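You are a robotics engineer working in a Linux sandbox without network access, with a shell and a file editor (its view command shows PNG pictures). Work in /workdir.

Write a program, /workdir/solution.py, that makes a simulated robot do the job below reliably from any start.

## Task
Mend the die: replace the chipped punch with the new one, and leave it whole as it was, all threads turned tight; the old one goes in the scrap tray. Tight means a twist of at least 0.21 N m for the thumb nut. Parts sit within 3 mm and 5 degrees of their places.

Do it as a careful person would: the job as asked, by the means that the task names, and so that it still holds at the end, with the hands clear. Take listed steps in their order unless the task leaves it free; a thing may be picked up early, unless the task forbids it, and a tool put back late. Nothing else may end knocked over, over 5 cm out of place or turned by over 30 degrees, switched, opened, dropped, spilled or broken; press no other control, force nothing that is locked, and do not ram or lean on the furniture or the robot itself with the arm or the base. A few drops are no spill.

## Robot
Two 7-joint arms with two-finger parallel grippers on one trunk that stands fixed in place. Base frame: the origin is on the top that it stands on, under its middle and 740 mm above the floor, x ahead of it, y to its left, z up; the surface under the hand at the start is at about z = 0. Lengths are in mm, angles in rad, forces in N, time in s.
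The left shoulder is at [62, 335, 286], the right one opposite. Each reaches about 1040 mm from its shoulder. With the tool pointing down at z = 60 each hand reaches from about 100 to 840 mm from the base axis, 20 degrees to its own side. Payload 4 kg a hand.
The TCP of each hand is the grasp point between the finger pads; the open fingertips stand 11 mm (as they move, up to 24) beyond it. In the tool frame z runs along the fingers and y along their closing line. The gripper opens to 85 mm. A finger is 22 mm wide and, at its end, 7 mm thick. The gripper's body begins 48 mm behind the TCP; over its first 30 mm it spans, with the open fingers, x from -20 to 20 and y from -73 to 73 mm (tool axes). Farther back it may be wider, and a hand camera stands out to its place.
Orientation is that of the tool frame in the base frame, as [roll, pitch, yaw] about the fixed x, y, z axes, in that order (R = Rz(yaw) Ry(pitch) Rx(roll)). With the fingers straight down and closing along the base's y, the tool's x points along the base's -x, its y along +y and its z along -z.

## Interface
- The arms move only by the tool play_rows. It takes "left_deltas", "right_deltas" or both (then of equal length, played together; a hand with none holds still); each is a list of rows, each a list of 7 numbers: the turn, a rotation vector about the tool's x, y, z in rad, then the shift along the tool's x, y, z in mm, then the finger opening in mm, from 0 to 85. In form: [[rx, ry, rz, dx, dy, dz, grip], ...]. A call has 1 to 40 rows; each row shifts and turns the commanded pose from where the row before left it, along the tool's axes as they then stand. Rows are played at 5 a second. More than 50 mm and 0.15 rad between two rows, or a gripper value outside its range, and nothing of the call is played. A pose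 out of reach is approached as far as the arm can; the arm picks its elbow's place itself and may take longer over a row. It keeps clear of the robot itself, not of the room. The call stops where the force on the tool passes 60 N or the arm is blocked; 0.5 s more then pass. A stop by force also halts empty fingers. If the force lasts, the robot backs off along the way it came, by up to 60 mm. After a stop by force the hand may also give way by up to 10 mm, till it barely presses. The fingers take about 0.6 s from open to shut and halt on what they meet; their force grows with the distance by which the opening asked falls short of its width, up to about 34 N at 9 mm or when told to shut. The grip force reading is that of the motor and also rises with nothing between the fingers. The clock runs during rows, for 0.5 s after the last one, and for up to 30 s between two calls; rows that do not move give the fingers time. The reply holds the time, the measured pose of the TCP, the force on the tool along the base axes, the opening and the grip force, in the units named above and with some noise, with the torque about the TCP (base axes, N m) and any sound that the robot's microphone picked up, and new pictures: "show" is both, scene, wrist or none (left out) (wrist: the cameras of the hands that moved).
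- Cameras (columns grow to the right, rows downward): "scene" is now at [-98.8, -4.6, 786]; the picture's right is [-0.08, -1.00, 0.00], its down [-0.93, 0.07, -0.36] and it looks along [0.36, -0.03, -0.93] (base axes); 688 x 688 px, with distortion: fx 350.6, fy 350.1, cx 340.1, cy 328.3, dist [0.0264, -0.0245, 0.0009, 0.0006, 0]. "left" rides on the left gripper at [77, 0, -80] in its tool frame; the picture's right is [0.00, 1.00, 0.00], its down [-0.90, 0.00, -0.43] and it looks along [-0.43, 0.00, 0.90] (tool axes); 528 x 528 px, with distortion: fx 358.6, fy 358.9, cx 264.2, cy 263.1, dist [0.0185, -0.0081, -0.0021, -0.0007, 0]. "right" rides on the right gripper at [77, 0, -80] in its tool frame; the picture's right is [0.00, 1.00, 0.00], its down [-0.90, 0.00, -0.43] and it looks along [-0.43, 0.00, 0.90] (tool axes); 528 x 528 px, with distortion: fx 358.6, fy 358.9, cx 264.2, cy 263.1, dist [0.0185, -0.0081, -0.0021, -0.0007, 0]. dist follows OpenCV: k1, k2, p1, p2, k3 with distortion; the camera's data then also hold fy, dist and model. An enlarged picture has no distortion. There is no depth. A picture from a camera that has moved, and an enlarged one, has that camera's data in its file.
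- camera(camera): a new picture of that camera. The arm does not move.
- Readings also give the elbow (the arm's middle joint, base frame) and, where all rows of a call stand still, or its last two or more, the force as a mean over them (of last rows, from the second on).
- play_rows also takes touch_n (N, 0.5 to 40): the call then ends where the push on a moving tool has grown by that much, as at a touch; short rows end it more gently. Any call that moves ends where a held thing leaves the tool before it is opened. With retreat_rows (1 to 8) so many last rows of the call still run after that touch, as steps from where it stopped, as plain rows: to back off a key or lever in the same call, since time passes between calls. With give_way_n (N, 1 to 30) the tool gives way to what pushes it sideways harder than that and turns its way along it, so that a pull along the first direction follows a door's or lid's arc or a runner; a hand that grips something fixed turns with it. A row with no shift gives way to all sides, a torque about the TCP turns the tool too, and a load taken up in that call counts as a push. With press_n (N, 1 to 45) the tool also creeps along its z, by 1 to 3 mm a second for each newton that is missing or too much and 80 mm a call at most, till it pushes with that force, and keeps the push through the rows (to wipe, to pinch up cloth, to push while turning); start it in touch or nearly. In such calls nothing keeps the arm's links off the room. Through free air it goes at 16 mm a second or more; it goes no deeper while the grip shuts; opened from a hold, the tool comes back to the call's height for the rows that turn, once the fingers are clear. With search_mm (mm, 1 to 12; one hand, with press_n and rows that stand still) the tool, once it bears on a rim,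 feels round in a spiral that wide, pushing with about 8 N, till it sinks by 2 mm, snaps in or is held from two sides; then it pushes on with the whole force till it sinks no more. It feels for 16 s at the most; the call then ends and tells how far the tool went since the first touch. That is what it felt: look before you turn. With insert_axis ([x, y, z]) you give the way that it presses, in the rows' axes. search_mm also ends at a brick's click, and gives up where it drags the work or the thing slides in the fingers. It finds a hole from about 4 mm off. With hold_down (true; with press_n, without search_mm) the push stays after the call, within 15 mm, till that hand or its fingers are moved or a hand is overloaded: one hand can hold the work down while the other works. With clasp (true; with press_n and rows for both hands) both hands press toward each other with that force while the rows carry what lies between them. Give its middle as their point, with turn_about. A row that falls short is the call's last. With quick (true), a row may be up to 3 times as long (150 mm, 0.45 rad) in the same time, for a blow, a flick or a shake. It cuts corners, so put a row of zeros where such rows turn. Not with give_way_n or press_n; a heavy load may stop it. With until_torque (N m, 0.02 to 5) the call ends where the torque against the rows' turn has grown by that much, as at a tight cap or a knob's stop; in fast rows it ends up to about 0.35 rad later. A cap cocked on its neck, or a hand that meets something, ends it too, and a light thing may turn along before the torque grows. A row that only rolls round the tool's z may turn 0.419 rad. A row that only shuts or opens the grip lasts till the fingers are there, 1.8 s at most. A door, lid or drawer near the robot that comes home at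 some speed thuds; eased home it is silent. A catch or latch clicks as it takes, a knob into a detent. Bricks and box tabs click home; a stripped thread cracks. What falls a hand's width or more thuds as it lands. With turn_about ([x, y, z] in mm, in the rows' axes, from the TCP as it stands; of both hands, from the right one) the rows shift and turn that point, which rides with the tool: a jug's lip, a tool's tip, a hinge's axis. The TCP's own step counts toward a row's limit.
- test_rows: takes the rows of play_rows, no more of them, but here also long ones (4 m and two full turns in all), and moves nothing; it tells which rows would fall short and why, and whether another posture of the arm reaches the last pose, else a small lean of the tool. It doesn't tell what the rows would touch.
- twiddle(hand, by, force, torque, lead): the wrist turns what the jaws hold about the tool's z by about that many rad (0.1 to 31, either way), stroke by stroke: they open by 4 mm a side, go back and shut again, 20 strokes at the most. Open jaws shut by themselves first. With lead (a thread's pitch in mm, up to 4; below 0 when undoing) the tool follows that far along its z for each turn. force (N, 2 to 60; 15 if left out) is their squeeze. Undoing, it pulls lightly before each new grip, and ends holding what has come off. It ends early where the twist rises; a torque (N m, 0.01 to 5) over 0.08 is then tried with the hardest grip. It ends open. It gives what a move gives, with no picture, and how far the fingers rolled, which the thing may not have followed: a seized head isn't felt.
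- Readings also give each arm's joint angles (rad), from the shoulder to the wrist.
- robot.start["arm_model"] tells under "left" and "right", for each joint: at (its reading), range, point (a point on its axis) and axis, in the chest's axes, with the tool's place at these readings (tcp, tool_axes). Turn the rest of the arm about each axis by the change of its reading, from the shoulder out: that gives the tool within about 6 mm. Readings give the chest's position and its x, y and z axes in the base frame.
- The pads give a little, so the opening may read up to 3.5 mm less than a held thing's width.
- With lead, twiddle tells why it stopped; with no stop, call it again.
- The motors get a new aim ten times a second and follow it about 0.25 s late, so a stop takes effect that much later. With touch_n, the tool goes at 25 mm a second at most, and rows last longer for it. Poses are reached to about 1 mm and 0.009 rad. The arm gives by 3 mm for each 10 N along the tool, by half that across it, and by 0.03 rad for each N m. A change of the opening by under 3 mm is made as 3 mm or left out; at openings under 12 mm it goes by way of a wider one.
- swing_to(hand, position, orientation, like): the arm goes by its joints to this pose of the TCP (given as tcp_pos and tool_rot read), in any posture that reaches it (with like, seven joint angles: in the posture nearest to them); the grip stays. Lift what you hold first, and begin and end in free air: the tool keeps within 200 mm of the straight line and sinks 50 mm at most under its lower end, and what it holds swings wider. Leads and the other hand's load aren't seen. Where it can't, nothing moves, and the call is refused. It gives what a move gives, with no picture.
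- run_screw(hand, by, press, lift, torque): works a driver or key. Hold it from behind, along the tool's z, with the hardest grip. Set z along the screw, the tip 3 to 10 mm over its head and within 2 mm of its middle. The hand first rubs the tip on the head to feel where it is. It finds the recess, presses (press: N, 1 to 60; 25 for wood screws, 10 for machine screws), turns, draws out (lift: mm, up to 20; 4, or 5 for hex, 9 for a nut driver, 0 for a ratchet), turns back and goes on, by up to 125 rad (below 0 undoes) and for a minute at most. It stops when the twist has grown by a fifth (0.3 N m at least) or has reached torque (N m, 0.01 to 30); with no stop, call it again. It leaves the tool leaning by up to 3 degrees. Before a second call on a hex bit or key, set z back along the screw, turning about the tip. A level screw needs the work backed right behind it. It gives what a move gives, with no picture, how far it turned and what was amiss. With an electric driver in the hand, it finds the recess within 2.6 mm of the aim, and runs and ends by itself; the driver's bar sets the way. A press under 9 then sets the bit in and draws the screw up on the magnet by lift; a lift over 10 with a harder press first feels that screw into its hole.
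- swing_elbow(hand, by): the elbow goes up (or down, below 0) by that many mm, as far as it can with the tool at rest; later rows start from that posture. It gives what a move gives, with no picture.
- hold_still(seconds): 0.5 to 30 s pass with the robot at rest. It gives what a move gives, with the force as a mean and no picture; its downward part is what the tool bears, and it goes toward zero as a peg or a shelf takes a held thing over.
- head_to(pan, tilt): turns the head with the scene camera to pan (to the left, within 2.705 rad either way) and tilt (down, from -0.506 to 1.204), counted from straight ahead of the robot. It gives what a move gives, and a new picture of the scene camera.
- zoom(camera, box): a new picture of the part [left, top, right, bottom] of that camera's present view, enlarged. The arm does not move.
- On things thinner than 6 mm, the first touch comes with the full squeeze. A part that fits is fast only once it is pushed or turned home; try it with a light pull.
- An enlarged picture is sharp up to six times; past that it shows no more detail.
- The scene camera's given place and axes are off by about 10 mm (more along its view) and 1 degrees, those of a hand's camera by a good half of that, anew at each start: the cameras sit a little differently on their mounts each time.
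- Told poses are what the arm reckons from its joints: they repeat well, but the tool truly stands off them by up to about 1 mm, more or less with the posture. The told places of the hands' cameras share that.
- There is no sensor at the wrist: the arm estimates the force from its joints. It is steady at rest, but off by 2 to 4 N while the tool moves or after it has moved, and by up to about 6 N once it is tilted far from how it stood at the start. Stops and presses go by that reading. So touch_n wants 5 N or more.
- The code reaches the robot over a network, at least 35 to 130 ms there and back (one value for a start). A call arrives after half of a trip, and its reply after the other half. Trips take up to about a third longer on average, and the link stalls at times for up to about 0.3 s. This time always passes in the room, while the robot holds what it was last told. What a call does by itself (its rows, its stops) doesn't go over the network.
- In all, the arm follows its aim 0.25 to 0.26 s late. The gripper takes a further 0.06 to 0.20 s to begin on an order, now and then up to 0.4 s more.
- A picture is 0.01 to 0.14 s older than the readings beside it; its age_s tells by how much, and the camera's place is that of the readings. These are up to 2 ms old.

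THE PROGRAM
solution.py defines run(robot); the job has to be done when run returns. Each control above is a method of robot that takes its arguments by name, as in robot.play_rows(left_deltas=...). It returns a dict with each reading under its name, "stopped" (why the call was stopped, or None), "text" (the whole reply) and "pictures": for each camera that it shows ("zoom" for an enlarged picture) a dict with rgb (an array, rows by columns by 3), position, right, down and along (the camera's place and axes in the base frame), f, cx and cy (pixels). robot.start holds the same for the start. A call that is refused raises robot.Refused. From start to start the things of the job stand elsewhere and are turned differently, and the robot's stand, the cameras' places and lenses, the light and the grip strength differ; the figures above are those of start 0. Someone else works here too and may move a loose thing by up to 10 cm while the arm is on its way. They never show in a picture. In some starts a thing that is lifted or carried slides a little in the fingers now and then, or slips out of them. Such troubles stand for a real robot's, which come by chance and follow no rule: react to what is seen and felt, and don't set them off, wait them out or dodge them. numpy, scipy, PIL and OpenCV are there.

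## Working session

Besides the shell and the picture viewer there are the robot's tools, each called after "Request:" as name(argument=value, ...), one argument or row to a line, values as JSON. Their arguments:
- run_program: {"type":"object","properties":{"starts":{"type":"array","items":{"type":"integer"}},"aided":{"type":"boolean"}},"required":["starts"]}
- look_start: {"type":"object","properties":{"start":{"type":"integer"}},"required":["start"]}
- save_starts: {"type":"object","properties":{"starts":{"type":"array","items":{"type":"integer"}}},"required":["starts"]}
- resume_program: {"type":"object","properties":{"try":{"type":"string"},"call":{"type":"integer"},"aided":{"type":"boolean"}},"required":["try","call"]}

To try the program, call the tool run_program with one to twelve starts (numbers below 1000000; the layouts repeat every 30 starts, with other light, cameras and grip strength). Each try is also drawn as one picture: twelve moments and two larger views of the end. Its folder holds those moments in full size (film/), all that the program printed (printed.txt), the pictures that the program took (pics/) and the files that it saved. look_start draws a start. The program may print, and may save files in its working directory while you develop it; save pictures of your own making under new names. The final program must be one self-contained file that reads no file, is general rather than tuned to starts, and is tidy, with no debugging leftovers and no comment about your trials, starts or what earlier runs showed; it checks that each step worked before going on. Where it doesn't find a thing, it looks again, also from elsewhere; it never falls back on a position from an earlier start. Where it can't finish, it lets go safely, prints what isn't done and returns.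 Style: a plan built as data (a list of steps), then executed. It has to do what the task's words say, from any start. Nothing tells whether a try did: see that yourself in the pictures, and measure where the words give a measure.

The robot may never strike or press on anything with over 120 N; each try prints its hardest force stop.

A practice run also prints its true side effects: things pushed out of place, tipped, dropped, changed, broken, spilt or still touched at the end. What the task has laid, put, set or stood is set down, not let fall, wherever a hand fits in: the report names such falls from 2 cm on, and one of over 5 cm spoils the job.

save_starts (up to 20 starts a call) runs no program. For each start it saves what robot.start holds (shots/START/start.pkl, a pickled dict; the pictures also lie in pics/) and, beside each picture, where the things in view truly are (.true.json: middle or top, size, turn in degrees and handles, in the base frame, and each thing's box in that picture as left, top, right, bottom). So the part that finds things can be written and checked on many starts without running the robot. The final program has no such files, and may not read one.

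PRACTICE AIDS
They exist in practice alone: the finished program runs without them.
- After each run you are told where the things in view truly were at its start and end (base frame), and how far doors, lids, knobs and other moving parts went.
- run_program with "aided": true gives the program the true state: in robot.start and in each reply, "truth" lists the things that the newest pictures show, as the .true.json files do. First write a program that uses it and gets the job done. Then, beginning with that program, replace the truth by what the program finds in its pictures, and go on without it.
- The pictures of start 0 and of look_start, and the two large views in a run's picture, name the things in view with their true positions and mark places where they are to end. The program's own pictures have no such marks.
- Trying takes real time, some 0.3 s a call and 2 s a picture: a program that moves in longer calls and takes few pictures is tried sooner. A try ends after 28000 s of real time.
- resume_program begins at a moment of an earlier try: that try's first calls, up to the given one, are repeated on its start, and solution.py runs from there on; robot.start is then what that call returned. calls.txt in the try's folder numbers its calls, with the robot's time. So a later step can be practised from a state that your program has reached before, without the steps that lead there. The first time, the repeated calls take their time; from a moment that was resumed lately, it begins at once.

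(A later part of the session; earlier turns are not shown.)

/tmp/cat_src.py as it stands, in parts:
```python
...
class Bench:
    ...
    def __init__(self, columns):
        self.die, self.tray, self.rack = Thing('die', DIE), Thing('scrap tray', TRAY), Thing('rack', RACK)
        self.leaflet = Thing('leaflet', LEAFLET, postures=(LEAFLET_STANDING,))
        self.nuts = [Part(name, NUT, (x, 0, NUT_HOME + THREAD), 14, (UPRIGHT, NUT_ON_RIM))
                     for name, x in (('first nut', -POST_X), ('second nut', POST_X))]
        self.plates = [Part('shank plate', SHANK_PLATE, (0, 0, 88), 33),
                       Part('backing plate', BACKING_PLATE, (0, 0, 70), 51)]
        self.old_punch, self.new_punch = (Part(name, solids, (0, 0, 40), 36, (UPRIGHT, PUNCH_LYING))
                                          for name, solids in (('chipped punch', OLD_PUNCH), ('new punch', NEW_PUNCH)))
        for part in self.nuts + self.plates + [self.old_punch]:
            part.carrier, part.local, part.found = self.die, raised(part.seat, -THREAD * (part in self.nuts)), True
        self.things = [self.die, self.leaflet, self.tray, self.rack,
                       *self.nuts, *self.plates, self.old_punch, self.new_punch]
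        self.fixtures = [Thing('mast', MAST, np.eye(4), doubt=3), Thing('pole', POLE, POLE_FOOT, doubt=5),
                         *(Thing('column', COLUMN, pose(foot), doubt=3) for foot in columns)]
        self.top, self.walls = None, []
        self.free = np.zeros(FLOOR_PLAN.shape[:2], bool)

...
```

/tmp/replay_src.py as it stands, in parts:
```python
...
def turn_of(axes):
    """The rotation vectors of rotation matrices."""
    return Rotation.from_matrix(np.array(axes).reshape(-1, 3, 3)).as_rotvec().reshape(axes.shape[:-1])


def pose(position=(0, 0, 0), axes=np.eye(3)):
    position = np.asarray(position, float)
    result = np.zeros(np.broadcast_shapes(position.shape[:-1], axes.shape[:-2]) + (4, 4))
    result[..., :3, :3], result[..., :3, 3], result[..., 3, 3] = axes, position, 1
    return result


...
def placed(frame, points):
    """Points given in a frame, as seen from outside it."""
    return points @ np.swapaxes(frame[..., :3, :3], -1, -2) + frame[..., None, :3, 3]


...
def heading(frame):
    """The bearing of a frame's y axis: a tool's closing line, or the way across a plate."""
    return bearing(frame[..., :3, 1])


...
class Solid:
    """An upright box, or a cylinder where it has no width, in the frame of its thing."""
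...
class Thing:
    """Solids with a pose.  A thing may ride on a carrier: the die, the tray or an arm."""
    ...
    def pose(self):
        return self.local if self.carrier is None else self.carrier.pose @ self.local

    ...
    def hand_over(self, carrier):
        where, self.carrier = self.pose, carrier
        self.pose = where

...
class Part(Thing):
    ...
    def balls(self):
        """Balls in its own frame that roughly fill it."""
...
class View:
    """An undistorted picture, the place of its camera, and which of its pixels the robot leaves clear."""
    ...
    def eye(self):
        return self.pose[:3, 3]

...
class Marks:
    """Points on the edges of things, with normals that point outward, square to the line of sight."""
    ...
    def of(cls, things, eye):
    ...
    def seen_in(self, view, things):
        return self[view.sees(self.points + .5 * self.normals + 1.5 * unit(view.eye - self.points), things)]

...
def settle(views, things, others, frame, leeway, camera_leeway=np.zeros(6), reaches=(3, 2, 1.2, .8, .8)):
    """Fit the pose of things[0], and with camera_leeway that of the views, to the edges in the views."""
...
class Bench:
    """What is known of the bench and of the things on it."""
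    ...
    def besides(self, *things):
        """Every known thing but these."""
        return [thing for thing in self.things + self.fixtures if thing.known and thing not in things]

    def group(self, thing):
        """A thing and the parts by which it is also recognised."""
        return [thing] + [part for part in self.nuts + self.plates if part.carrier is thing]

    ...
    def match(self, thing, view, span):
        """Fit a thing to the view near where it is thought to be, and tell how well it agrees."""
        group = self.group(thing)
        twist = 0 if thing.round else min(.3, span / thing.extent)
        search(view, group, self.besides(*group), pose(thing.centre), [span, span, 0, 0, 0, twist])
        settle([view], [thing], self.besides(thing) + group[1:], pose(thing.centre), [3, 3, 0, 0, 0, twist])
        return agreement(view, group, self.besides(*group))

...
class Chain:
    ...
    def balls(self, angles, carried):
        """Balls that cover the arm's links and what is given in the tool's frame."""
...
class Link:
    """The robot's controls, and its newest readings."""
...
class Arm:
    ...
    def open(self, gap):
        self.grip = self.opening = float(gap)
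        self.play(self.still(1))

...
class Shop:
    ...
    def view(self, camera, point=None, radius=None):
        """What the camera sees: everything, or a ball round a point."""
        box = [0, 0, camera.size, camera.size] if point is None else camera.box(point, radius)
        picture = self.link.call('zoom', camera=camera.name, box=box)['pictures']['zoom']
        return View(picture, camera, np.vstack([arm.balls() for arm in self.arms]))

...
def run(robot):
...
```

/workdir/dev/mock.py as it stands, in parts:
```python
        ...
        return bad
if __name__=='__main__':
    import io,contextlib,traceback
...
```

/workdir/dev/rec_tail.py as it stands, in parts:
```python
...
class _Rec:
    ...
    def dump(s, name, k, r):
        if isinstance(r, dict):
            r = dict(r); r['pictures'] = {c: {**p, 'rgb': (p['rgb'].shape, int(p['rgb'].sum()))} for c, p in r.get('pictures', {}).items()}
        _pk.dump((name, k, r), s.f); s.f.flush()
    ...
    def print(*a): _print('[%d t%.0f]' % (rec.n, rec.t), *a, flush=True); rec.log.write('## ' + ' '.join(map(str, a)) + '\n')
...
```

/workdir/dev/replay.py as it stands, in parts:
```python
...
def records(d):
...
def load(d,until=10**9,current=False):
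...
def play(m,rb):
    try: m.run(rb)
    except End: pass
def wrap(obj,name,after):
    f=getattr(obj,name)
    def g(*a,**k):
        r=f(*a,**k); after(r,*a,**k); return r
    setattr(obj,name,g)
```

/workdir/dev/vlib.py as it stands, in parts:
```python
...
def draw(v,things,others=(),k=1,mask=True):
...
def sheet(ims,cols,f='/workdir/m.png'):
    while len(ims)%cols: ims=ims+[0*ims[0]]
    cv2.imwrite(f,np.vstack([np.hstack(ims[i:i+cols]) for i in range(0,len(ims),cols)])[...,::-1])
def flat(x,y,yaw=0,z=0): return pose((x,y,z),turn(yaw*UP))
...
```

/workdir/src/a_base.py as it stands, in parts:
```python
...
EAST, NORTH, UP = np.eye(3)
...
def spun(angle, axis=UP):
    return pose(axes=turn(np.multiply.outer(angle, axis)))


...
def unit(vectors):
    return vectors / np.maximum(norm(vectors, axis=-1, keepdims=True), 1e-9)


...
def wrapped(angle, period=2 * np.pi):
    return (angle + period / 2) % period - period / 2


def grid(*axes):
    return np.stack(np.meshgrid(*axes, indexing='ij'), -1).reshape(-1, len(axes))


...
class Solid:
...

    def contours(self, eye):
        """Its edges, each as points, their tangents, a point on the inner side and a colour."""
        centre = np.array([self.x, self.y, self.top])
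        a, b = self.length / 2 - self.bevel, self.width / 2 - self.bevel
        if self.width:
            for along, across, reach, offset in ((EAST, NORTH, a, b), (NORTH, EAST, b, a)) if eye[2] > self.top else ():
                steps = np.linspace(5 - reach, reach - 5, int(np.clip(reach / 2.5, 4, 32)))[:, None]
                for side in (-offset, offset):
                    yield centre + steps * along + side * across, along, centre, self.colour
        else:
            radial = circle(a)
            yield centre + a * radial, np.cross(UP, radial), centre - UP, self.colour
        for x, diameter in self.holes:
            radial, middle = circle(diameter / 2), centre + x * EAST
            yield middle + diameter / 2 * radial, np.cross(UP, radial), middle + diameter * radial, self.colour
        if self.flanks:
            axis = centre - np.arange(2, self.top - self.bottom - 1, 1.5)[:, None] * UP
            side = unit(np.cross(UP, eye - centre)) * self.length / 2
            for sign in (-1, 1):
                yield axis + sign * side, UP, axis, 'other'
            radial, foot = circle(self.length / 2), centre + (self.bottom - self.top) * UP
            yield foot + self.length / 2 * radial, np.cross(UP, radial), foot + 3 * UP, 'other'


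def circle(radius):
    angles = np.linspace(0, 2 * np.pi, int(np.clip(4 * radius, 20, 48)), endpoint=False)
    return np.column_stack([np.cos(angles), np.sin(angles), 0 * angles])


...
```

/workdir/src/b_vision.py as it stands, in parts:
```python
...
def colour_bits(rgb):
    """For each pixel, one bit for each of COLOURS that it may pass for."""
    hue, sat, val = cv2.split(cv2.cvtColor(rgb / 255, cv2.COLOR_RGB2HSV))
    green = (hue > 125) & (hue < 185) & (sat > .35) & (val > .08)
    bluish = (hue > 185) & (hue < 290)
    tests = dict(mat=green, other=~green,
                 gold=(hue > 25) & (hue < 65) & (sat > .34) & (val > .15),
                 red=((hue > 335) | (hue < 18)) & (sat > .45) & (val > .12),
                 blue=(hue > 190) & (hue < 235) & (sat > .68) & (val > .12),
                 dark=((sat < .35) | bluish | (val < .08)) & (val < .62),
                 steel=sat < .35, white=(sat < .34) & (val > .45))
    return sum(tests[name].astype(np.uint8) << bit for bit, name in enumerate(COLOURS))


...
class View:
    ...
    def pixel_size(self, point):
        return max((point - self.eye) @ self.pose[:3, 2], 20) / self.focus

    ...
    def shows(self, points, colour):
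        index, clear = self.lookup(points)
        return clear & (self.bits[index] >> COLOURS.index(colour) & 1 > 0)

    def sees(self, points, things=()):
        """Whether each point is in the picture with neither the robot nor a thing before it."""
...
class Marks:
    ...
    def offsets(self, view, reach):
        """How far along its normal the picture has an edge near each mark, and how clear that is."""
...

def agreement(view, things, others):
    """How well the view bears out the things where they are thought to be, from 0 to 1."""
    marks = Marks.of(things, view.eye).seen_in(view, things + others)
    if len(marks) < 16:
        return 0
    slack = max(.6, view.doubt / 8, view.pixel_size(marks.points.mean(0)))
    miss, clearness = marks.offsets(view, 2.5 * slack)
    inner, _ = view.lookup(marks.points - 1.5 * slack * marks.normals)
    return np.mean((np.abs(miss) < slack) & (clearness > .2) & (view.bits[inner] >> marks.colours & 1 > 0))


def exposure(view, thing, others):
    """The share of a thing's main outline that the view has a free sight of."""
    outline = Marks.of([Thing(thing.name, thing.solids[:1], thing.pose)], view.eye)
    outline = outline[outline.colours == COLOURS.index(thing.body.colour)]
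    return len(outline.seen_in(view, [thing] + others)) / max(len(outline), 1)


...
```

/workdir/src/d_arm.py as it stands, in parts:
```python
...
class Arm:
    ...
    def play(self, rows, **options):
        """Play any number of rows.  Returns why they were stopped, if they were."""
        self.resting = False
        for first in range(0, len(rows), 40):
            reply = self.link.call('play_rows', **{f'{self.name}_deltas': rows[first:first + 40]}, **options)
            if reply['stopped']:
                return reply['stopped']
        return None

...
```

```bash
cd /workdir; grep -l twiddle runs/*/calls.txt; for d in $(grep -l twiddle runs/*/calls.txt | xargs -n1 dirname); do echo == $d; grep -n -i "twiddle\|rolled\|stroke" $d/printed.txt | cut -c1-420 | head -14; done; grep -v "zoom\|test_rows\|<align" runs/012_start0/log.txt | awk '($1>=850 && $1<=862) || ($1>=1040 && $1<=1096)' | sed 's/play_rows //; s/rot \[[^,]*,[^,]*,/rot[/' | cut -c1-170
```

```text
runs/005_start0/calls.txt
runs/006_start0/calls.txt
== runs/005_start0
46:fingers rolled: -6.301
47:strokes: 4
70:fingers rolled: -14.137
71:strokes: 6
== runs/006_start0
3:fingers rolled: -12.566
4:strokes: 5 ['stopped', 'text', 't', 'chest position', 'chest axes', 'head pan, tilt', 'fingers rolled', 'strokes', 'truth', 'pictures']
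7:fingers rolled: -9.442
8:strokes: 6 ['stopped', 'text', 't', 'chest position', 'chest axes', 'head pan, tilt', 'fingers rolled', 'strokes', 'truth', 'pictures']
11:fingers rolled: -7.348
12:strokes: 6
13:stopped: it has come off its thread and is still held ['stopped', 'text', 't', 'chest position', 'chest axes', 'head pan, tilt', 'fingers rolled', 'strokes', 'truth', 'pictures']
850 t1287.8 R2120 [play<roll<screw_down<put_on] l [162.4, -19.7, 124.6] rot[ 0.91] F [-2.7, 1.3, 0.8] tz 0.39 gap 29.2 gf 33.9  
851 t1289.1 R2125 [play<twist<screw_down<put_on] l [162.4, -19.7, 124.6] rot[ 0.9] F [-1.9, 0.5, -0.5] tz 0.16 gap 29.2 gf 33.4  
852 t1290.1 R2129 [play<roll<screw_down<put_on] l [162.5, -19.7, 124.6] rot[ 0.84] F [-2.0, 3.0, 0.1] tz 0.18 gap 29.7 gf 33.7  
853 t1291.3 R2134 [play<twist<screw_down<put_on] l [162.4, -19.7, 124.5] rot[ 0.83] F [-1.4, 3.4, -0.6] tz 0.05 gap 29.7 gf 34.1  
854 t1292.4 R2138 [play<roll<screw_down<put_on] l [162.1, -20.0, 124.5] rot[ 0.76] F [-2.1, 0.3, 0.5] tz 0.26 gap 29.7 gf 33.6  
855 t1293.6 R2143 [play<twist<screw_down<put_on] l [162.1, -20.0, 124.5] rot[ 0.76] F [-1.7, -0.6, 0.4] tz 0.15 gap 29.7 gf 33.6  
856 t1294.7 R2146 [play<roll<screw_down<put_on] l [162.5, -19.6, 124.5] rot[ 0.69] F [-0.9, 0.2, -0.2] tz 0.47 gap 29.9 gf 33.7  
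857 t1295.9 R2151 [play<twist<screw_down<put_on] l [162.5, -19.6, 124.5] rot[ 0.68] F [0.4, 0.2, -0.5] tz 0.4 gap 29.9 gf 33.4  
858 t1296.9 R2154 [play<open<screw_down<put_on] l [162.4, -20.1, 124.4] rot[ 0.68] F [-0.5, -0.8, -0.1] tz 0.01 gap 42.8 gf 0.1  
859 t1298.1 R2155 [play<twist<screw_down<put_on] l [162.4, -20.2, 124.5] rot[ 0.68] F [-0.6, -0.8, -0.1] tz 0.01 gap 42.8 gf 0.0  
862 t1299.5 R2156 [play<open<hover<take] l [162.4, -20.2, 124.5] rot[ 0.68] F [-0.5, -0.8, -0.2] tz 0.01 gap 42.8 gf 0.0  
1040 t1532.5 R2519 [play<shut<screw_down<put_on] r [241.4, 47.6, 127.2] rot[ -1.33] F [4.0, 0.7, -1.2] tz 0.13 gap 29.2 gf 33.7  
1041 t1542.8 R2556 [play<roll<screw_down<put_on] r [241.2, 47.6, 126.0] rot[ -1.05] F [0.2, 0.1, -1.0] tz 0.24 gap 29.2 gf 33.9  
1042 t1544.1 R2561 [play<twist<screw_down<put_on] r [241.2, 47.6, 126.0] rot[ -1.05] F [0.4, 0.0, -1.2] tz 0.21 gap 29.2 gf 34.0  
1043 t1545.1 R2563 [play<open<screw_down<put_on] r [241.2, 47.6, 126.0] rot[ -1.05] F [0.5, 0.0, -1.4] tz 0.2 gap 43.2 gf 0.1  
1044 t1546.3 R2563 [play<twist<screw_down<put_on] r [241.2, 47.6, 126.0] rot[ -1.05] F [0.4, 0.0, -1.4] tz 0.21 gap 43.2 gf 0.2  
1046 t1553.5 R2567 [play<roll<wind_up<screw_down] r [240.9, 47.6, 124.9] rot[ -1.33] F [1.5, 0.6, -0.2] tz 0.16 gap 43.2 gf 0.0  
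1054 t1559.5 R2571 [play<twist<screw_down<put_on] r [240.5, 46.2, 126.5] rot[ -1.34] F [1.4, -0.2, -1.2] tz -0.07 gap 43.2 gf 0.1  
1055 t1561.1 R2574 [play<shut<screw_down<put_on] r [241.7, 46.5, 126.7] rot[ -1.34] F [3.7, 0.0, -0.6] tz 0.01 gap 29.9 gf 33.7  
1056 t1562.1 R2578 [play<shut<screw_down<put_on] r [241.7, 46.5, 126.7] rot[ -1.34] F [3.7, -0.1, -0.6] tz 0.0 gap 29.9 gf 33.9  
1057 t1563.2 R2582 [play<roll<screw_down<put_on] r [241.6, 46.5, 126.7] rot[ -1.58] F [2.5, -0.4, -0.2] tz 0.25 gap 29.9 gf 33.5 stopped in row 3 (right hand): the torque
1058 t1564.5 R2587 [play<twist<screw_down<put_on] r [241.6, 46.5, 126.7] rot[ -1.57] F [1.6, -0.2, -0.4] tz 0.25 gap 29.9 gf 34.0  
1059 t1565.5 R2589 [play<open<screw_down<put_on] r [241.6, 46.5, 126.6] rot[ -1.57] F [0.9, -0.2, -0.7] tz 0.28 gap 42.8 gf 0.0  
1060 t1566.7 R2590 [play<twist<screw_down<put_on] r [241.6, 46.5, 126.7] rot[ -1.57] F [1.0, 0.0, -0.7] tz 0.29 gap 42.8 gf 0.0  
1062 t1568.1 R2590 [play<roll<wind_up<screw_down] r [241.4, 46.4, 127.1] rot[ -1.28] F [2.7, 0.0, -1.0] tz 0.12 gap 42.8 gf 0.0  
1070 t1574.0 R2594 [play<twist<screw_down<put_on] r [240.2, 46.9, 127.1] rot[ -1.28] F [1.4, 0.2, -0.5] tz 0.08 gap 42.8 gf 0.0  
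1071 t1575.2 R2598 [play<shut<screw_down<put_on] r [241.6, 46.9, 127.4] rot[ -1.28] F [5.5, 2.0, -0.6] tz 0.14 gap 29.2 gf 33.3  
1072 t1576.3 R2602 [play<shut<screw_down<put_on] r [241.6, 46.9, 127.4] rot[ -1.28] F [5.5, 1.9, -0.6] tz 0.14 gap 29.2 gf 33.7  
1073 t1585.8 R2641 [play<roll<screw_down<put_on] r [241.5, 46.8, 125.9] rot[ -1.0] F [5.3, 1.9, 0.6] tz 0.06 gap 29.2 gf 33.9  
1074 t1587.0 R2646 [play<twist<screw_down<put_on] r [241.5, 46.8, 125.9] rot[ -1.0] F [5.3, 2.1, 0.7] tz 0.07 gap 29.2 gf 33.7  
1075 t1588.5 R2650 [play<open<screw_down<put_on] r [241.4, 46.7, 125.8] rot[ -1.0] F [1.5, 0.0, 0.7] tz 0.06 gap 43.2 gf 0.1  
1076 t1589.7 R2651 [play<twist<screw_down<put_on] r [241.5, 46.8, 125.8] rot[ -1.0] F [1.6, 0.0, 0.7] tz 0.05 gap 43.2 gf 0.1  
1078 t1596.9 R2654 [play<roll<wind_up<screw_down] r [239.7, 46.3, 125.8] rot[ -1.28] F [1.8, -0.1, -0.9] tz 0.2 gap 43.2 gf 0.1  
1083 t1599.8 R2657 [play<twist<screw_down<put_on] r [240.0, 47.4, 125.0] rot[ -1.28] F [1.5, -1.2, 0.6] tz 0.23 gap 43.2 gf 0.1  
1084 t1601.3 R2661 [play<shut<screw_down<put_on] r [241.3, 47.9, 125.3] rot[ -1.28] F [3.2, 0.6, -0.1] tz 0.24 gap 29.9 gf 33.9  
1085 t1602.3 R2664 [play<shut<screw_down<put_on] r [241.3, 47.9, 125.3] rot[ -1.28] F [3.1, 0.5, -0.1] tz 0.23 gap 29.9 gf 34.0  
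1086 t1609.1 R2691 [play<roll<screw_down<put_on] r [240.5, 47.6, 123.7] rot[ -0.62] F [2.1, 0.3, -0.2] tz -0.11 gap 28.8 gf 33.1 stopped in row 30 (right hand): the torqu
1087 t1610.3 R2696 [play<twist<screw_down<put_on] r [240.5, 47.6, 123.7] rot[ -0.61] F [2.2, 0.0, -0.3] tz 0.03 gap 28.8 gf 33.7  
1088 t1611.3 R2700 [play<roll<screw_down<put_on] r [240.2, 47.8, 123.7] rot[ -0.66] F [2.2, -1.1, -0.9] tz 0.69 gap 29.2 gf 33.8  
1089 t1612.6 R2705 [play<twist<screw_down<put_on] r [240.2, 47.9, 123.7] rot[ -0.67] F [2.0, -0.7, -1.0] tz 0.39 gap 29.2 gf 33.9  
1090 t1613.6 R2710 [play<roll<screw_down<put_on] r [240.2, 48.0, 123.7] rot[ -0.73] F [3.0, -1.7, 0.7] tz 0.78 gap 29.2 gf 33.7  
1091 t1614.8 R2715 [play<twist<screw_down<put_on] r [240.2, 48.0, 123.7] rot[ -0.74] F [2.6, -1.0, 1.4] tz 0.64 gap 29.2 gf 33.7  
1092 t1616.1 R2718 [play<open<screw_down<put_on] r [240.2, 48.0, 123.6] rot[ -0.75] F [2.6, -0.3, 0.4] tz 0.18 gap 43.2 gf 0.0  
1093 t1617.3 R2718 [play<twist<screw_down<put_on] r [240.2, 48.0, 123.6] rot[ -0.75] F [2.7, -0.3, 0.5] tz 0.18 gap 43.2 gf 0.0  
1096 t1619.5 R2721 [play<follow<move<travel] r [240.9, 47.3, 270.6] rot[ -0.75] F [0.3, -0.3, -0.9] tz 0.17 gap 43.2 gf 0.0  
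```

```bash
cd /workdir; cat > /tmp/r3.py <<'EOF'
exec(open('/workdir/dev/replay.py').read())
R=records('runs/012_start0')
for n in (59,60,650):
    print(n,R[n][0]); 
    for t in R[n][2].get('truth',[]): print('   ',t)
print([k for k in R[61][2]]); print(R[61][2].get('truth'))
print(R[844][2]['stopped']); print(R[610][2]['stopped'])
EOF
python3 /tmp/r3.py | cut -c1-330; grep -n "def \|class " src/c_bench.py | wc -l
```

```text
59 zoom
    {'name': 'die base', 'centre': [202.0, 14.0, 57.0], 'size': [160.0, 96.0, 114.0], 'yaw': -140.0, 'tilt': 0, 'foot_top_z': [0.0, 115.0]}
    {'name': 'punch plate', 'centre': [202.0, 14.0, 65.0], 'size': [136.0, 44.0, 10.0], 'yaw': -140.0, 'tilt': 0, 'foot_top_z': [60.0, 70.0]}
    {'name': 'punch', 'centre': [230.0, -116.0, 22.0], 'size': [14.0, 14.0, 44.0], 'yaw': 126.0, 'tilt': 0, 'foot_top_z': [0.0, 44.0]}
    {'name': 'backing plate', 'centre': [202.0, 14.0, 79.0], 'size': [136.0, 44.0, 18.0], 'yaw': -140.0, 'tilt': 0, 'foot_top_z': [70.0, 88.0]}
    {'name': 'shank plate', 'centre': [202.0, 14.0, 106.0], 'size': [136.0, 44.0, 36.0], 'yaw': -140.0, 'tilt': 0, 'foot_top_z': [88.0, 124.0]}
    {'name': 'thumb nut', 'centre': [242.0, 47.0, 105.0], 'size': [30.0, 30.0, 15.0], 'yaw': -140.0, 'tilt': 0, 'foot_top_z': [98.0, 113.0]}
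    {'name': 'thumb nut', 'centre': [162.0, -19.0, 105.0], 'size': [30.0, 30.0, 15.0], 'yaw': -140.0, 'tilt': 0, 'foot_top_z': [98.0, 113.0]}
    {'name': 'scrap tray', 'top': [123.0, -172.0, 4.0], 'size': [120.0, 90.0], 'yaw': -17.0}
    {'name': 'scrap tray', 'centre': [123.0, -172.0, 13.0], 'size': [130.0, 100.0, 26.0], 'yaw': -17.0, 'tilt': 0, 'foot_top_z': [0.0, 26.0]}
    {'name': 'leaflet', 'centre': [510.0, -52.0, 133.0], 'size': [420.0, 193.0, 265.0], 'yaw': -104.0, 'tilt': 0, 'foot_top_z': [0.0, 265.0]}
60 zoom
    {'name': 'die base', 'centre': [202.0, 14.0, 57.0], 'size': [160.0, 96.0, 114.0], 'yaw': -140.0, 'tilt': 0, 'foot_top_z': [0.0, 115.0]}
    {'name': 'punch plate', 'centre': [202.0, 14.0, 65.0], 'size': [136.0, 44.0, 10.0], 'yaw': -140.0, 'tilt': 0, 'foot_top_z': [60.0, 70.0]}
    {'name': 'punch', 'centre': [230.0, -116.0, 22.0], 'size': [14.0, 14.0, 44.0], 'yaw': 126.0, 'tilt': 0, 'foot_top_z': [0.0, 44.0]}
    {'name': 'backing plate', 'centre': [202.0, 14.0, 79.0], 'size': [136.0, 44.0, 18.0], 'yaw': -140.0, 'tilt': 0, 'foot_top_z': [70.0, 88.0]}
    {'name': 'shank plate', 'centre': [202.0, 14.0, 106.0], 'size': [136.0, 44.0, 36.0], 'yaw': -140.0, 'tilt': 0, 'foot_top_z': [88.0, 124.0]}
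    {'name': 'thumb nut', 'centre': [242.0, 47.0, 105.0], 'size': [30.0, 30.0, 15.0], 'yaw': -140.0, 'tilt': 0, 'foot_top_z': [98.0, 113.0]}
    {'name': 'thumb nut', 'centre': [162.0, -19.0, 105.0], 'size': [30.0, 30.0, 15.0], 'yaw': -140.0, 'tilt': 0, 'foot_top_z': [98.0, 113.0]}
    {'name': 'scrap tray', 'top': [123.0, -172.0, 4.0], 'size': [120.0, 90.0], 'yaw': -17.0}
    {'name': 'scrap tray', 'centre': [123.0, -172.0, 13.0], 'size': [130.0, 100.0, 26.0], 'yaw': -17.0, 'tilt': 0, 'foot_top_z': [0.0, 26.0]}
    {'name': 'leaflet', 'centre': [510.0, -52.0, 133.0], 'size': [420.0, 193.0, 265.0], 'yaw': -104.0, 'tilt': 0, 'foot_top_z': [0.0, 265.0]}
650 zoom
    {'name': 'die base', 'centre': [202.0, 14.0, 57.0], 'size': [160.0, 96.0, 114.0], 'yaw': -140.0, 'tilt': 0, 'foot_top_z': [0.0, 115.0]}
    {'name': 'punch plate', 'centre': [202.0, 14.0, 65.0], 'size': [136.0, 44.0, 10.0], 'yaw': -140.0, 'tilt': 0, 'foot_top_z': [60.0, 70.0]}
    {'name': 'punch', 'centre': [201.0, 14.0, 62.0], 'size': [14.0, 14.0, 44.0], 'yaw': 75.0, 'tilt': 0, 'foot_top_z': [40.0, 84.0]}
    {'name': 'backing plate', 'centre': [202.0, 14.0, 79.0], 'size': [136.0, 44.0, 18.0], 'yaw': -140.0, 'tilt': 0, 'foot_top_z': [70.0, 88.0]}
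    {'name': 'shank plate', 'centre': [202.0, 14.0, 106.0], 'size': [136.0, 44.0, 36.0], 'yaw': -141.0, 'tilt': 0, 'foot_top_z': [88.0, 124.0]}
    {'name': 'thumb nut', 'centre': [301.0, 102.0, 8.0], 'size': [30.0, 30.0, 15.0], 'yaw': 137.0, 'tilt': 0, 'foot_top_z': [0.0, 15.0]}
    {'name': 'thumb nut', 'centre': [162.0, -18.0, 153.0], 'size': [30.0, 30.0, 15.0], 'yaw': 116.0, 'tilt': 0, 'foot_top_z': [145.0, 161.0]}
    {'name': 'scrap tray', 'top': [123.0, -172.0, 4.0], 'size': [120.0, 90.0], 'yaw': -17.0}
    {'name': 'scrap tray', 'centre': [123.0, -172.0, 13.0], 'size': [130.0, 100.0, 26.0], 'yaw': -17.0, 'tilt': 0, 'foot_top_z': [0.0, 26.0]}
    {'name': 'leaflet', 'centre': [510.0, -52.0, 133.0], 'size': [420.0, 193.0, 265.0], 'yaw': -104.0, 'tilt': 0, 'foot_top_z': [0.0, 265.0]}
['stopped', 'text', 't', 'left_tcp_pos', 'left_tool_rot', 'left_contact_force', 'left_ft_torque', 'left_finger_gap', 'left_grip_force', 'left_joint angles', 'left_elbow', 'right_tcp_pos', 'right_tool_rot', 'right_contact_force', 'right_ft_torque', 'right_finger_gap', 'right_grip_force', 'right_joint angles', 'right_elbow', "righ
[{'name': 'die base', 'centre': [202.0, 14.0, 57.0], 'size': [160.0, 96.0, 114.0], 'yaw': -140.0, 'tilt': 0, 'foot_top_z': [0.0, 115.0]}, {'name': 'punch plate', 'centre': [202.0, 14.0, 65.0], 'size': [136.0, 44.0, 10.0], 'yaw': -140.0, 'tilt': 0, 'foot_top_z': [60.0, 70.0]}, {'name': 'punch', 'centre': [230.0, -116.0, 22.0], 's
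stopped in row 8 (left hand): the torque grew by the amount asked; the commanded pose is now the measured one
stopped in row 17 (right hand): the force on the tool changed by as much as was asked; the commanded pose now lies on the row's line, as far along as the tool got
16
```

```bash
cd /workdir; mkdir -p data; cat > dev/harvest.py <<'EOF'
"""harvest the views of a run with the beliefs before and after each: data/<run>.pkl"""
exec(open('/workdir/dev/replay.py').read())
def snap(b):
    return dict(things={t.name:dict(pose=t.pose.copy(),known=t.known,doubt=t.doubt,carrier=None if t.carrier is None else t.carrier.name) for t in b.things},
        top=None if b.top is None else(b.top.body.length,b.top.body.width,b.top.pose),walls=[w.pose for w in b.walls],columns=[f.pose[:3,3] for f in b.fixtures[2:4]])
for d in sys.argv[1:]:
    m,rb=load(d); m.print=lambda *a:None; out=[]
    def v(r,shop,cam,*a):
        fn=[]; f=sys._getframe(2)
        while f and f.f_code.co_name!='perform': fn.append(f.f_code.co_name); f=f.f_back
        p=rb.R[rb.n][2]['pictures']['zoom']
        out.append(dict(n=rb.n,cam=cam.name,pic=p,corr=cam.correction.copy(),doubt=cam.doubt,balls=np.vstack([x.balls() for x in shop.arms]),fn='<'.join(fn),before=snap(shop.bench),truth=rb.truth,tool=cam.arm.pose if cam.arm else None))
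    wrap(m.Shop,'view',v)
    c=m.Link.call
    def call(s,*a,**k):
        if out and 'after' not in out[-1]: out[-1]['after']=snap(rb.job.bench)
        return c(s,*a,**k)
    m.Link.call=call
    play(m,rb); out[-1].setdefault('after',snap(rb.job.bench))
    pickle.dump(out,open('/workdir/data/'+os.path.basename(d)+'.pkl','wb')); print(d,len(out))
EOF
export OMP_NUM_THREADS=1 OPENBLAS_NUM_THREADS=1; (python3 dev/harvest.py runs/012_start0 runs/012_start4 &  python3 dev/harvest.py runs/012_start1; wait)
cat >> dev/vlib.py <<'EOF'
def dataset(name): return pickle.load(open(f'/workdir/data/{name}.pkl','rb'))
class _Cam: pass
def view_of(e,corr=None):
    c=_Cam(); c.doubt=e['doubt']; c.correction=e['corr'] if corr is None else corr
    return View({**e['pic'],'rgb':np.ascontiguousarray(cv2.imread('/workdir/'+e['pic']['file'])[...,::-1])},c,e['balls'])
def bench_of(S):
    b=Bench(S['columns'])
    for t in b.things:
        s=S['things'][t.name]; t.carrier=None; t.local=s['pose'].copy(); t.found=s['known']; t.doubt=s['doubt']
    for t in b.things:
        c=S['things'][t.name]['carrier']
        if c in('left','right'):
            h=_Cam(); h.known=True; h.pose=np.eye(4); h.name=c; t.hand_over(h)
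        elif c: t.hand_over(b[c]); t.found=True
    if S['top']: b.top=Thing('mat',(Solid(*S['top'][:2],-400,400),),S['top'][2])
    return b
EOF
cat > /tmp/c1.py <<'EOF'
exec(open('/workdir/dev/vlib.py').read())
for run in('012_start0','012_start1'):
  D=dataset(run)
  for cam in('right','left'):
    print(run,cam); last=None; k=0
    for e in D:
        if e['cam']!=cam or not(e['fn'].startswith('calibrate') or e['fn'].startswith('locate<measure')): continue
        if e['n']>(470 if run[-1]=='0' else 540) and e['n']<640: continue
        b=bench_of(e['after']); T=next((t for t in e['truth'] if t['name']=='die base'),None)
        if T is None or norm(b.die.pose[:2,3]-T['centre'][:2])>25: continue
        v=view_of(e); 
        P=flat(*{'0':(201.8,13.9,np.radians(39.8)),'1':(206.8,-202.2,np.radians(-90.3))}[run[-1]]); b.die.pose=P
        if len(Marks.of([b.die],v.eye).seen_in(v,b.besides()))<70: continue
        g=[b.die]+[n for n in b.nuts if n.carrier is b.die and e['n']<60]
        if e['fn'].startswith('calibrate'): v.pose=v.told@D[[x['n'] for x in D if x['cam']==cam and x['doubt']==1][0]==np.array([x['n'] for x in D])].__class__ if 0 else v.told@next(x['corr'] for x in D if x['cam']==cam and x['doubt']==1)
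        p0=v.pose.copy()
        settle([v],g,b.besides(*g),pose(b.die.centre),[0]*6,[5,5,5,.03,.03,.03],reaches=(4,3,2,2,1.2,.8,.8))
        c=inv(v.told)@v.pose; tcp=placed(inv(v.told),e['tool'][None,:3,3]+20*e['tool'][None,:3,2])
        err=(placed(p0,tcp)-placed(v.pose,tcp))[0]
        k+=1
        if 'wind_up' in e['fn'] and k%4: continue
        print('  %4d %-22s hd %5.2f z %3.0f shift'%(e['n'],e['fn'][:22],heading(e['tool']),e['tool'][2,3]),c[:3,3],'rot',1000*turn_of(c[:3,:3]),'err@tip tool',err@e['tool'][:3,:3])
    c=next((x['corr'] for x in D if x['cam']==cam and x['doubt']==1),np.eye(4)); print('   adopted',c[:3,3],1000*turn_of(c[:3,:3]))
EOF
python3 /tmp/c1.py
```

```text
runs/012_start1 310
runs/012_start0 243
runs/012_start4 95
012_start0 right
    19 calibrate<engage<take_ hd -2.61 z 260 shift [ 6.72 -0.18  2.11] rot [ 14.53 -15.95  -4.38] err@tip tool [ 0.46 -0.26  0.49]
    22 calibrate<engage<take_ hd -1.31 z 200 shift [ 4.62 -0.41  1.9 ] rot [19.31 -5.72  1.65] err@tip tool [-0.32  0.72  0.2 ]
    27 calibrate<engage<take_ hd  0.52 z 260 shift [4.77 0.08 2.67] rot [20.03 -1.51 -2.27] err@tip tool [ 0.38 -0.04 -0.33]
    30 calibrate<engage<take_ hd  1.83 z 200 shift [4.81 0.56 1.88] rot [19.69  0.32  2.36] err@tip tool [ 0.5  -0.2   0.61]
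    59 locate<measure<hover<r hd -0.26 z 171 shift [ 4.17 -3.77  2.37] rot [ 4.98 -1.06 -0.09] err@tip tool [-1.71  0.56 -0.61]
    62 locate<measure<straddl hd -0.26 z 153 shift [ 5.38 -1.35  2.04] rot [ 19.15 -10.36  -8.27] err@tip tool [-1.09  0.3  -0.31]
    82 locate<measure<wind_up hd  2.41 z 126 shift [ 5.2  -3.81  0.78] rot [-5.06 -9.86 -2.84] err@tip tool [-1.41  0.53  1.62]
   161 locate<measure<hover<r hd -0.52 z 171 shift [ 3.26 -2.1   0.25] rot [14.    4.02  0.44] err@tip tool [-2.02  0.86  1.36]
   164 locate<measure<straddl hd -0.52 z 152 shift [ 4.48 -1.73  1.46] rot [17.52 -0.77 -1.84] err@tip tool [-1.53  0.16  0.16]
   196 locate<measure<wind_up hd  2.25 z 127 shift [ 5.13 -3.03 -0.33] rot [ 4.59 -8.01 -5.33] err@tip tool [-2.16  0.31  2.21]
   260 locate<measure<hover<t hd -0.88 z 170 shift [ 3.76 -1.56  0.02] rot [16.12  0.23 -0.02] err@tip tool [-1.84  0.81  1.64]
   263 locate<measure<straddl hd -0.88 z 136 shift [ 3.92 -1.68  0.38] rot [17.55  0.18  1.3 ] err@tip tool [-1.94  0.69  1.16]
   295 locate<measure<hover<t hd -0.88 z 170 shift [ 3.84 -1.42 -0.58] rot [15.77  0.04 -0.21] err@tip tool [-1.94  0.75  2.26]
   298 locate<measure<straddl hd -0.88 z 126 shift [ 3.82 -2.3   0.25] rot [15.59  0.53  1.67] err@tip tool [-2.35  0.75  1.15]
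   682 locate<measure<put<bri hd -0.60 z 176 shift [ 2.6  -0.65  0.5 ] rot [15.71  5.86  0.15] err@tip tool [-0.78  1.27  1.63]
   929 locate<measure<hover<r hd -0.53 z 171 shift [ 4.67 -2.16  0.44] rot [15.38 -1.79  1.78] err@tip tool [-2.13  0.2   1.05]
   932 locate<measure<straddl hd -0.53 z 159 shift [ 3.2  -4.24  0.72] rot [ 6.8   2.89 -3.79] err@tip tool [-3.02  0.95  0.56]
   938 locate<measure<wind_up hd -3.10 z 130 shift [ 5.55 -0.6   1.59] rot [ 13.02 -15.53  -9.25] err@tip tool [0.02 0.73 0.89]
   991 locate<measure<wind_up hd -2.91 z 130 shift [ 5.56 -1.    0.62] rot [ 11.69 -16.06  -6.84] err@tip tool [-0.63  0.84  1.69]
  1047 locate<measure<wind_up hd -2.90 z 125 shift [ 4.83 -1.16  1.14] rot [ 11.08 -13.26  -4.92] err@tip tool [-0.49  1.28  1.2 ]
  1094 locate<measure<screw_d hd -2.32 z 124 shift [ 3.64 -1.08  2.27] rot [18.31 -4.14  0.78] err@tip tool [-0.66  1.48 -0.35]
   adopted [ 5.64 -0.63  2.3 ] [15.9  -8.09  1.71]
012_start0 left
   340 calibrate<engage<hover hd  1.31 z 260 shift [-0.42  0.62 -0.14] rot [19.17  3.29 -1.52] err@tip tool [0.55 0.17 0.73]
   344 calibrate<engage<hover hd  2.88 z 200 shift [ 0.07 -0.22  0.23] rot [14.51 -0.96 -5.98] err@tip tool [0.42 0.09 0.39]
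   347 calibrate<engage<hover hd -1.83 z 260 shift [-2.59 -0.84 -0.61] rot [14.86  2.11 -3.72] err@tip tool [-0.53  2.45  0.84]
   350 calibrate<engage<hover hd -0.52 z 200 shift [-3.11 -2.69 -1.08] rot [11.74 13.22  0.34] err@tip tool [-2.1   1.71  0.73]
   355 locate<measure<hover<t hd  2.62 z 201 shift [-1.16  0.52  0.07] rot [17.4   3.48 -6.36] err@tip tool [0.73 0.76 0.63]
   358 locate<measure<straddl hd  2.62 z 123 shift [-1.33 -0.95  0.39] rot [15.58  2.6  -5.24] err@tip tool [-0.28  1.07 -0.15]
   413 locate<measure<put<bri hd  2.26 z 141 shift [-0.97 -0.46  0.33] rot [16.89  1.26 -6.46] err@tip tool [0.01 0.85 0.02]
   445 locate<measure<put<bri hd  2.26 z 140 shift [-0.44 -1.44 -0.64] rot [11.32 -0.95 -6.4 ] err@tip tool [-0.73  0.59  0.89]
   695 locate<measure<hover<r hd -2.88 z 170 shift [-1.28 -1.28  1.38] rot [14.61  0.28 -8.03] err@tip tool [-0.04  1.23 -1.12]
   698 locate<measure<straddl hd -2.88 z 161 shift [-2.23 -0.59  2.01] rot [17.31  1.57 -8.44] err@tip tool [ 0.58  2.01 -1.6 ]
   718 locate<measure<wind_up hd  0.82 z 131 shift [-1.05  7.59  0.65] rot [54.3   2.27 -2.61] err@tip tool [3.6  0.91 0.45]
   767 locate<measure<hover<r hd -2.88 z 170 shift [-1.31 -1.33  1.15] rot [14.44  0.05 -8.09] err@tip tool [-0.16  1.29 -0.92]
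   770 locate<measure<straddl hd -2.88 z 157 shift [-1.99 -1.35  1.29] rot [14.34  1.06 -8.34] err@tip tool [-0.11  1.84 -1.05]
   807 locate<measure<wind_up hd  0.92 z 126 shift [-0.76 -3.43  1.54] rot [ 1.6   6.3  -2.26] err@tip tool [-0.64  0.12 -1.18]
   860 locate<measure<screw_d hd -0.89 z 124 shift [-2.25 -3.07 -1.53] rot [16.23  7.09 -0.2 ] err@tip tool [-3.08  1.59  0.62]
   915 locate<measure<put<bri hd -2.69 z 175 shift [-2.38  0.02  0.35] rot [16.58 -0.71 -1.25] err@tip tool [0.49 2.63 0.22]
   adopted [ 0.81 -0.5   0.34] [16.67 -4.75  1.15]
012_start1 right
   374 calibrate<engage<hover hd  3.14 z 260 shift [7.62 3.52 4.23] rot [  1.32  -9.62 -18.21] err@tip tool [-0.72 -1.12  2.31]
   380 calibrate<engage<hover hd -1.57 z 199 shift [5.71 4.37 6.74] rot [ 10.89  -6.07 -16.34] err@tip tool [ 0.17  0.41 -0.32]
   385 calibrate<engage<hover hd  0.01 z 260 shift [3.86 4.23 4.  ] rot [ 10.83   1.15 -11.53] err@tip tool [-1.14  1.5   2.08]
   389 calibrate<engage<hover hd  1.57 z 201 shift [4.3  3.78 5.27] rot [ 11.31   7.62 -14.22] err@tip tool [-1.07  0.19  0.72]
   396 locate<measure<hover<t hd -0.26 z 202 shift [5.15 1.25 6.07] rot [ -0.4   -2.49 -15.42] err@tip tool [-1.8   0.54 -0.22]
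   399 locate<measure<straddl hd -0.26 z 126 shift [5.22 0.94 6.3 ] rot [ -1.62  -3.36 -16.36] err@tip tool [-1.86  0.56 -0.47]
   537 locate<measure<hover<r hd -0.79 z 170 shift [5.8  2.72 3.78] rot [  6.55  -7.42 -14.88] err@tip tool [-2.16  0.52  1.96]
   540 locate<measure<straddl hd -0.79 z 160 shift [5.31 7.7  3.83] rot [ 27.58  -6.41 -13.1 ] err@tip tool [0.22 0.96 2.49]
   adopted [6.4  4.32 6.38] [10.55 -6.58 -8.06]
012_start1 left
    15 calibrate<engage<take_ hd  1.05 z 261 shift [ 0.03 -0.23  4.01] rot [ 3.65 -6.01 -6.78] err@tip tool [-0.16 -0.09 -0.23]
    20 calibrate<engage<take_ hd  2.36 z 200 shift [ 0.95 -0.47  3.88] rot [ 1.8  -6.08 -0.81] err@tip tool [-0.25 -0.86 -0.08]
    25 calibrate<engage<take_ hd -2.09 z 260 shift [0.01 0.13 4.77] rot [-4.52 -7.31 -7.11] err@tip tool [ 1.31  0.05 -0.14]
    28 calibrate<engage<take_ hd -0.52 z 200 shift [-0.87  0.05  3.84] rot [ 2.19 -7.29 -1.19] err@tip tool [0.17 1.09 0.14]
    53 locate<measure<hover<r hd -2.88 z 171 shift [-0.7   1.45  4.18] rot [ 9.42  0.21 -6.64] err@tip tool [ 0.86 -0.14 -0.12]
    56 locate<measure<straddl hd -2.88 z 151 shift [ 1.01 -1.11  4.05] rot [ -7.65 -10.19  -8.09] err@tip tool [ 0.18 -0.63  0.23]
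    75 locate<measure<wind_up hd -0.10 z 124 shift [-1.56 -2.75  2.17] rot [-8.4  -2.77 -3.75] err@tip tool [-2.03  1.17  1.25]
   125 locate<measure<wind_up hd -0.11 z 130 shift [ 0.3  -2.06  2.01] rot [ -4.01 -12.98  -7.07] err@tip tool [-1.9   0.47  1.37]
   156 locate<measure<hover<r hd -2.88 z 170 shift [-0.05 -1.9   4.66] rot [-11.25  -3.15  -5.4 ] err@tip tool [ 0.08 -0.36 -0.39]
   159 locate<measure<straddl hd -2.88 z 154 shift [ 0.97 -2.5   3.02] rot [-15.41 -10.61  -5.86] err@tip tool [-0.75 -0.47  1.17]
   178 locate<measure<wind_up hd  2.50 z 126 shift [ 0.99 -3.43  3.11] rot [-17.3   -9.57  -7.72] err@tip tool [-1.37 -0.67  0.82]
   220 locate<measure<wind_up hd  2.50 z 129 shift [-1.9   0.26  2.58] rot [ 1.13  4.07 -2.49] err@tip tool [-0.09  0.7   1.47]
   291 locate<measure<hover<t hd  3.12 z 169 shift [ 1.27 -0.29  1.93] rot [-4.78 -9.76 -7.67] err@tip tool [-0.27 -0.92  2.26]
   294 locate<measure<straddl hd  3.13 z 137 shift [ 0.72 -0.45  2.82] rot [-2.1  -6.21 -9.92] err@tip tool [-0.3  -0.88  1.19]
   332 locate<measure<hover<t hd  3.13 z 169 shift [ 0.93 -0.57  1.57] rot [-4.81 -8.46 -7.09] err@tip tool [-0.67 -0.73  2.47]
   335 locate<measure<straddl hd  3.12 z 127 shift [ 0.87 -0.72  2.86] rot [-2.17 -6.31 -9.21] err@tip tool [-0.52 -0.99  1.04]
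   458 locate<measure<put<bri hd  3.12 z 140 shift [ 0.78 -0.9   2.63] rot [-3.01 -7.6  -9.77] err@tip tool [-0.69 -0.76  1.23]
   497 locate<measure<put<bri hd  3.13 z 157 shift [ 1.33 -0.46  1.86] rot [-5.47 -9.38 -7.73] err@tip tool [-0.39 -1.04  2.31]
   528 locate<measure<put<bri hd -2.65 z 175 shift [ 1.29 -0.22  3.98] rot [ -8.87 -11.94 -12.27] err@tip tool [ 1.09 -0.81  0.77]
   adopted [ 0.68 -0.58  4.  ] [ -1.21 -10.16   2.41]
```

```bash
cd /workdir; python3 - <<'EOF'
p='src/a_base.py'; s=open(p).read()
s=s.replace('''    def contours(self, eye):''','''    def patch(self, up):
        """Points on the side that is turned up, well within its edges."""
        if self.width:
            points = grid(np.linspace(-.44, .44, 9) * self.length, np.linspace(-.37, .37, 4) * self.width, [0])
        elif up[2] > .7:
            points = .3 * self.length * circle(0)[::3]
        else:
            return self.length / 2 * unit(up * (1, 1, 0)) + np.linspace(self.bottom + 3, self.top - 3, 7)[:, None] * UP
        for x, diameter in self.holes:
            points = points[norm(points - x * EAST, axis=-1) > diameter / 2 + 4]
        return points + (self.x, self.y, self.top)

    def contours(self, eye):''',1)
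open(p,'w').write(s)

p='src/b_vision.py'; s=open(p).read()
s=s.replace('''gold=(hue > 25) & (hue < 65) & (sat > .34) & (val > .15),''','''gold=(hue > 25) & (hue < 65) & (sat > np.minimum(.34, 1.2 - val)) & (val > .15),''')
s=s.replace('''dark=((sat < .35) | bluish | (val < .08)) & (val < .62),''','''dark=(sat < .35) & (val < .62) | bluish & (sat > .2) | (val < .08),''')
a=s.index('def agreement('); b=s.index('def exposure(')
s=s[:a]+'''def colouring(view, things, others, colour=None):
    """The share of the things' upper faces in view that shows their own colour, or this one."""
    shown = [[]]
    for thing, solid in ((thing, solid) for thing in things for solid in thing.solids if solid.colour):
        points = placed(thing.pose, solid.patch(thing.pose[2, :3]))
        seen = view.sees(points + unit(view.eye - points), things + others)
        shown.append(view.shows(points[seen], colour or solid.colour))
    return np.concatenate(shown).sum() / max(sum(map(len, shown)), 3)


def agreement(view, things, others, slack=None):
    """How well edges and colours in the view bear out the things where they are thought to be, from 0 to 1."""
    marks = Marks.of(things, view.eye).seen_in(view, things + others)
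    if len(marks) < 16:
        return 0
    slack = max(slack or .6 + things[0].extent / 120, view.doubt / 8, view.pixel_size(marks.points.mean(0)))
    miss, clearness = marks.offsets(view, 1.5 * slack)
    return np.mean((np.abs(miss) < slack) & (clearness > .2)) * colouring(view, things, others)


'''+s[b:]
open(p,'w').write(s)
EOF
cat > dev/t6.py <<'EOF'
exec(open('/workdir/dev/vlib.py').read())
import collections
NAME={'die':'die base','new punch':'punch','first nut':'thumb nut','second nut':'thumb nut'}
def err(t,truth):
    c=[x for x in truth if x['name']==NAME.get(t.name,t.name) and 'centre' in x]
    if not c: return None
    p=t.pose[:3,3] if t.upright else t.pose[:3,3]+22*t.pose[:3,2]
    return min(norm(p[:2]-x['centre'][:2])+(abs(wrapped(heading(t.pose)-np.pi/2-np.radians(x['yaw']),np.pi))*60 if t.body.width else 0) for x in c)
if __name__=='__main__':
  rng=np.random.default_rng(0); S=collections.defaultdict(list); ims=[]; k=int(sys.argv[1])
  for run in sys.argv[2:]:
    for e in dataset(run)[::k]:
        if e['cam']=='scene' or e['doubt']>2: continue
        b=bench_of(e['after']); v=view_of(e)
        for t in b.things:
            if not t.known or t.carrier is not None or t.name in('leaflet','rack'): continue
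            g=b.group(t); o=b.besides(*g); d=err(t,e['truth']); P=t.local.copy()
            if d is None or d>5 or exposure(v,t,o)<(.6 if t is not b.die else .15): continue
            sc=b.match(t,v,7); S[t.name,'pos'].append(sc); S[t.name,'posbare'].append(colouring(v,g,o,'mat'))
            if sc<.55: ims.append(cv2.putText(cv2.resize(draw(v,g,o),(400,400)),'POS %d %s %.2f c%.2f'%(e['n'],t.name,sc,colouring(v,g,o)),(5,20),0,.55,(255,255,0),2))
            for _ in range(2):
                a=rng.uniform(0,7); r=rng.uniform(10,70); t.local=flat(r*np.cos(a),r*np.sin(a))@P@spun(rng.normal(0,.2))
                sc=b.match(t,v,7); d=err(t,e['truth'])
                if d>6:
                    S[t.name,'neg'].append(sc)
                    if sc>.4: ims.append(cv2.putText(cv2.resize(draw(v,g,o),(400,400)),'NEG %d %s %.2f d%.0f'%(e['n'],t.name,sc,d),(5,20),0,.55,(255,255,0),2))
            t.local=P
  for kk,x in sorted(S.items()): print(kk,len(x),np.percentile(x,[0,5,50,95,100]))
  print(len(ims))
  if ims: sheet(ims[::1+len(ims)//12][:12],4)
EOF
export OMP_NUM_THREADS=1 OPENBLAS_NUM_THREADS=1; time python3 dev/t6.py 1 012_start0 012_start1 012_start4
```

```text
('backing plate', 'neg') 13 [0.   0.   0.04 0.57 0.6 ]
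('backing plate', 'pos') 7 [0.95 0.95 0.99 1.   1.  ]
('backing plate', 'posbare') 7 [0. 0. 0. 0. 0.]
('die', 'neg') 564 [0.   0.   0.17 0.52 0.8 ]
('die', 'pos') 286 [0.   0.72 0.96 1.   1.  ]
('die', 'posbare') 286 [0.   0.   0.   0.03 0.11]
('first nut', 'neg') 227 [0.   0.   0.   0.16 0.87]
('first nut', 'pos') 118 [0.84 0.98 1.   1.   1.  ]
('first nut', 'posbare') 118 [0. 0. 0. 0. 0.]
('new punch', 'neg') 40 [0.   0.   0.   0.06 0.11]
('new punch', 'pos') 21 [0.48 0.8  0.88 0.99 1.  ]
('new punch', 'posbare') 21 [0. 0. 0. 0. 0.]
('scrap tray', 'neg') 41 [0.02 0.04 0.21 0.65 0.78]
('scrap tray', 'pos') 22 [0.7  0.74 0.91 0.99 1.  ]
('scrap tray', 'posbare') 22 [0. 0. 0. 0. 0.]
('second nut', 'neg') 176 [0.   0.   0.   0.18 0.43]
('second nut', 'pos') 96 [0.55 0.94 1.   1.   1.  ]
('second nut', 'posbare') 96 [0.   0.   0.   0.   0.33]
('shank plate', 'neg') 28 [0.   0.   0.06 0.37 0.6 ]
('shank plate', 'pos') 14 [0.78 0.8  0.94 1.   1.  ]
('shank plate', 'posbare') 14 [0. 0. 0. 0. 0.]
76
real	1m28.059s
user	1m27.658s
sys	0m0.481s
```

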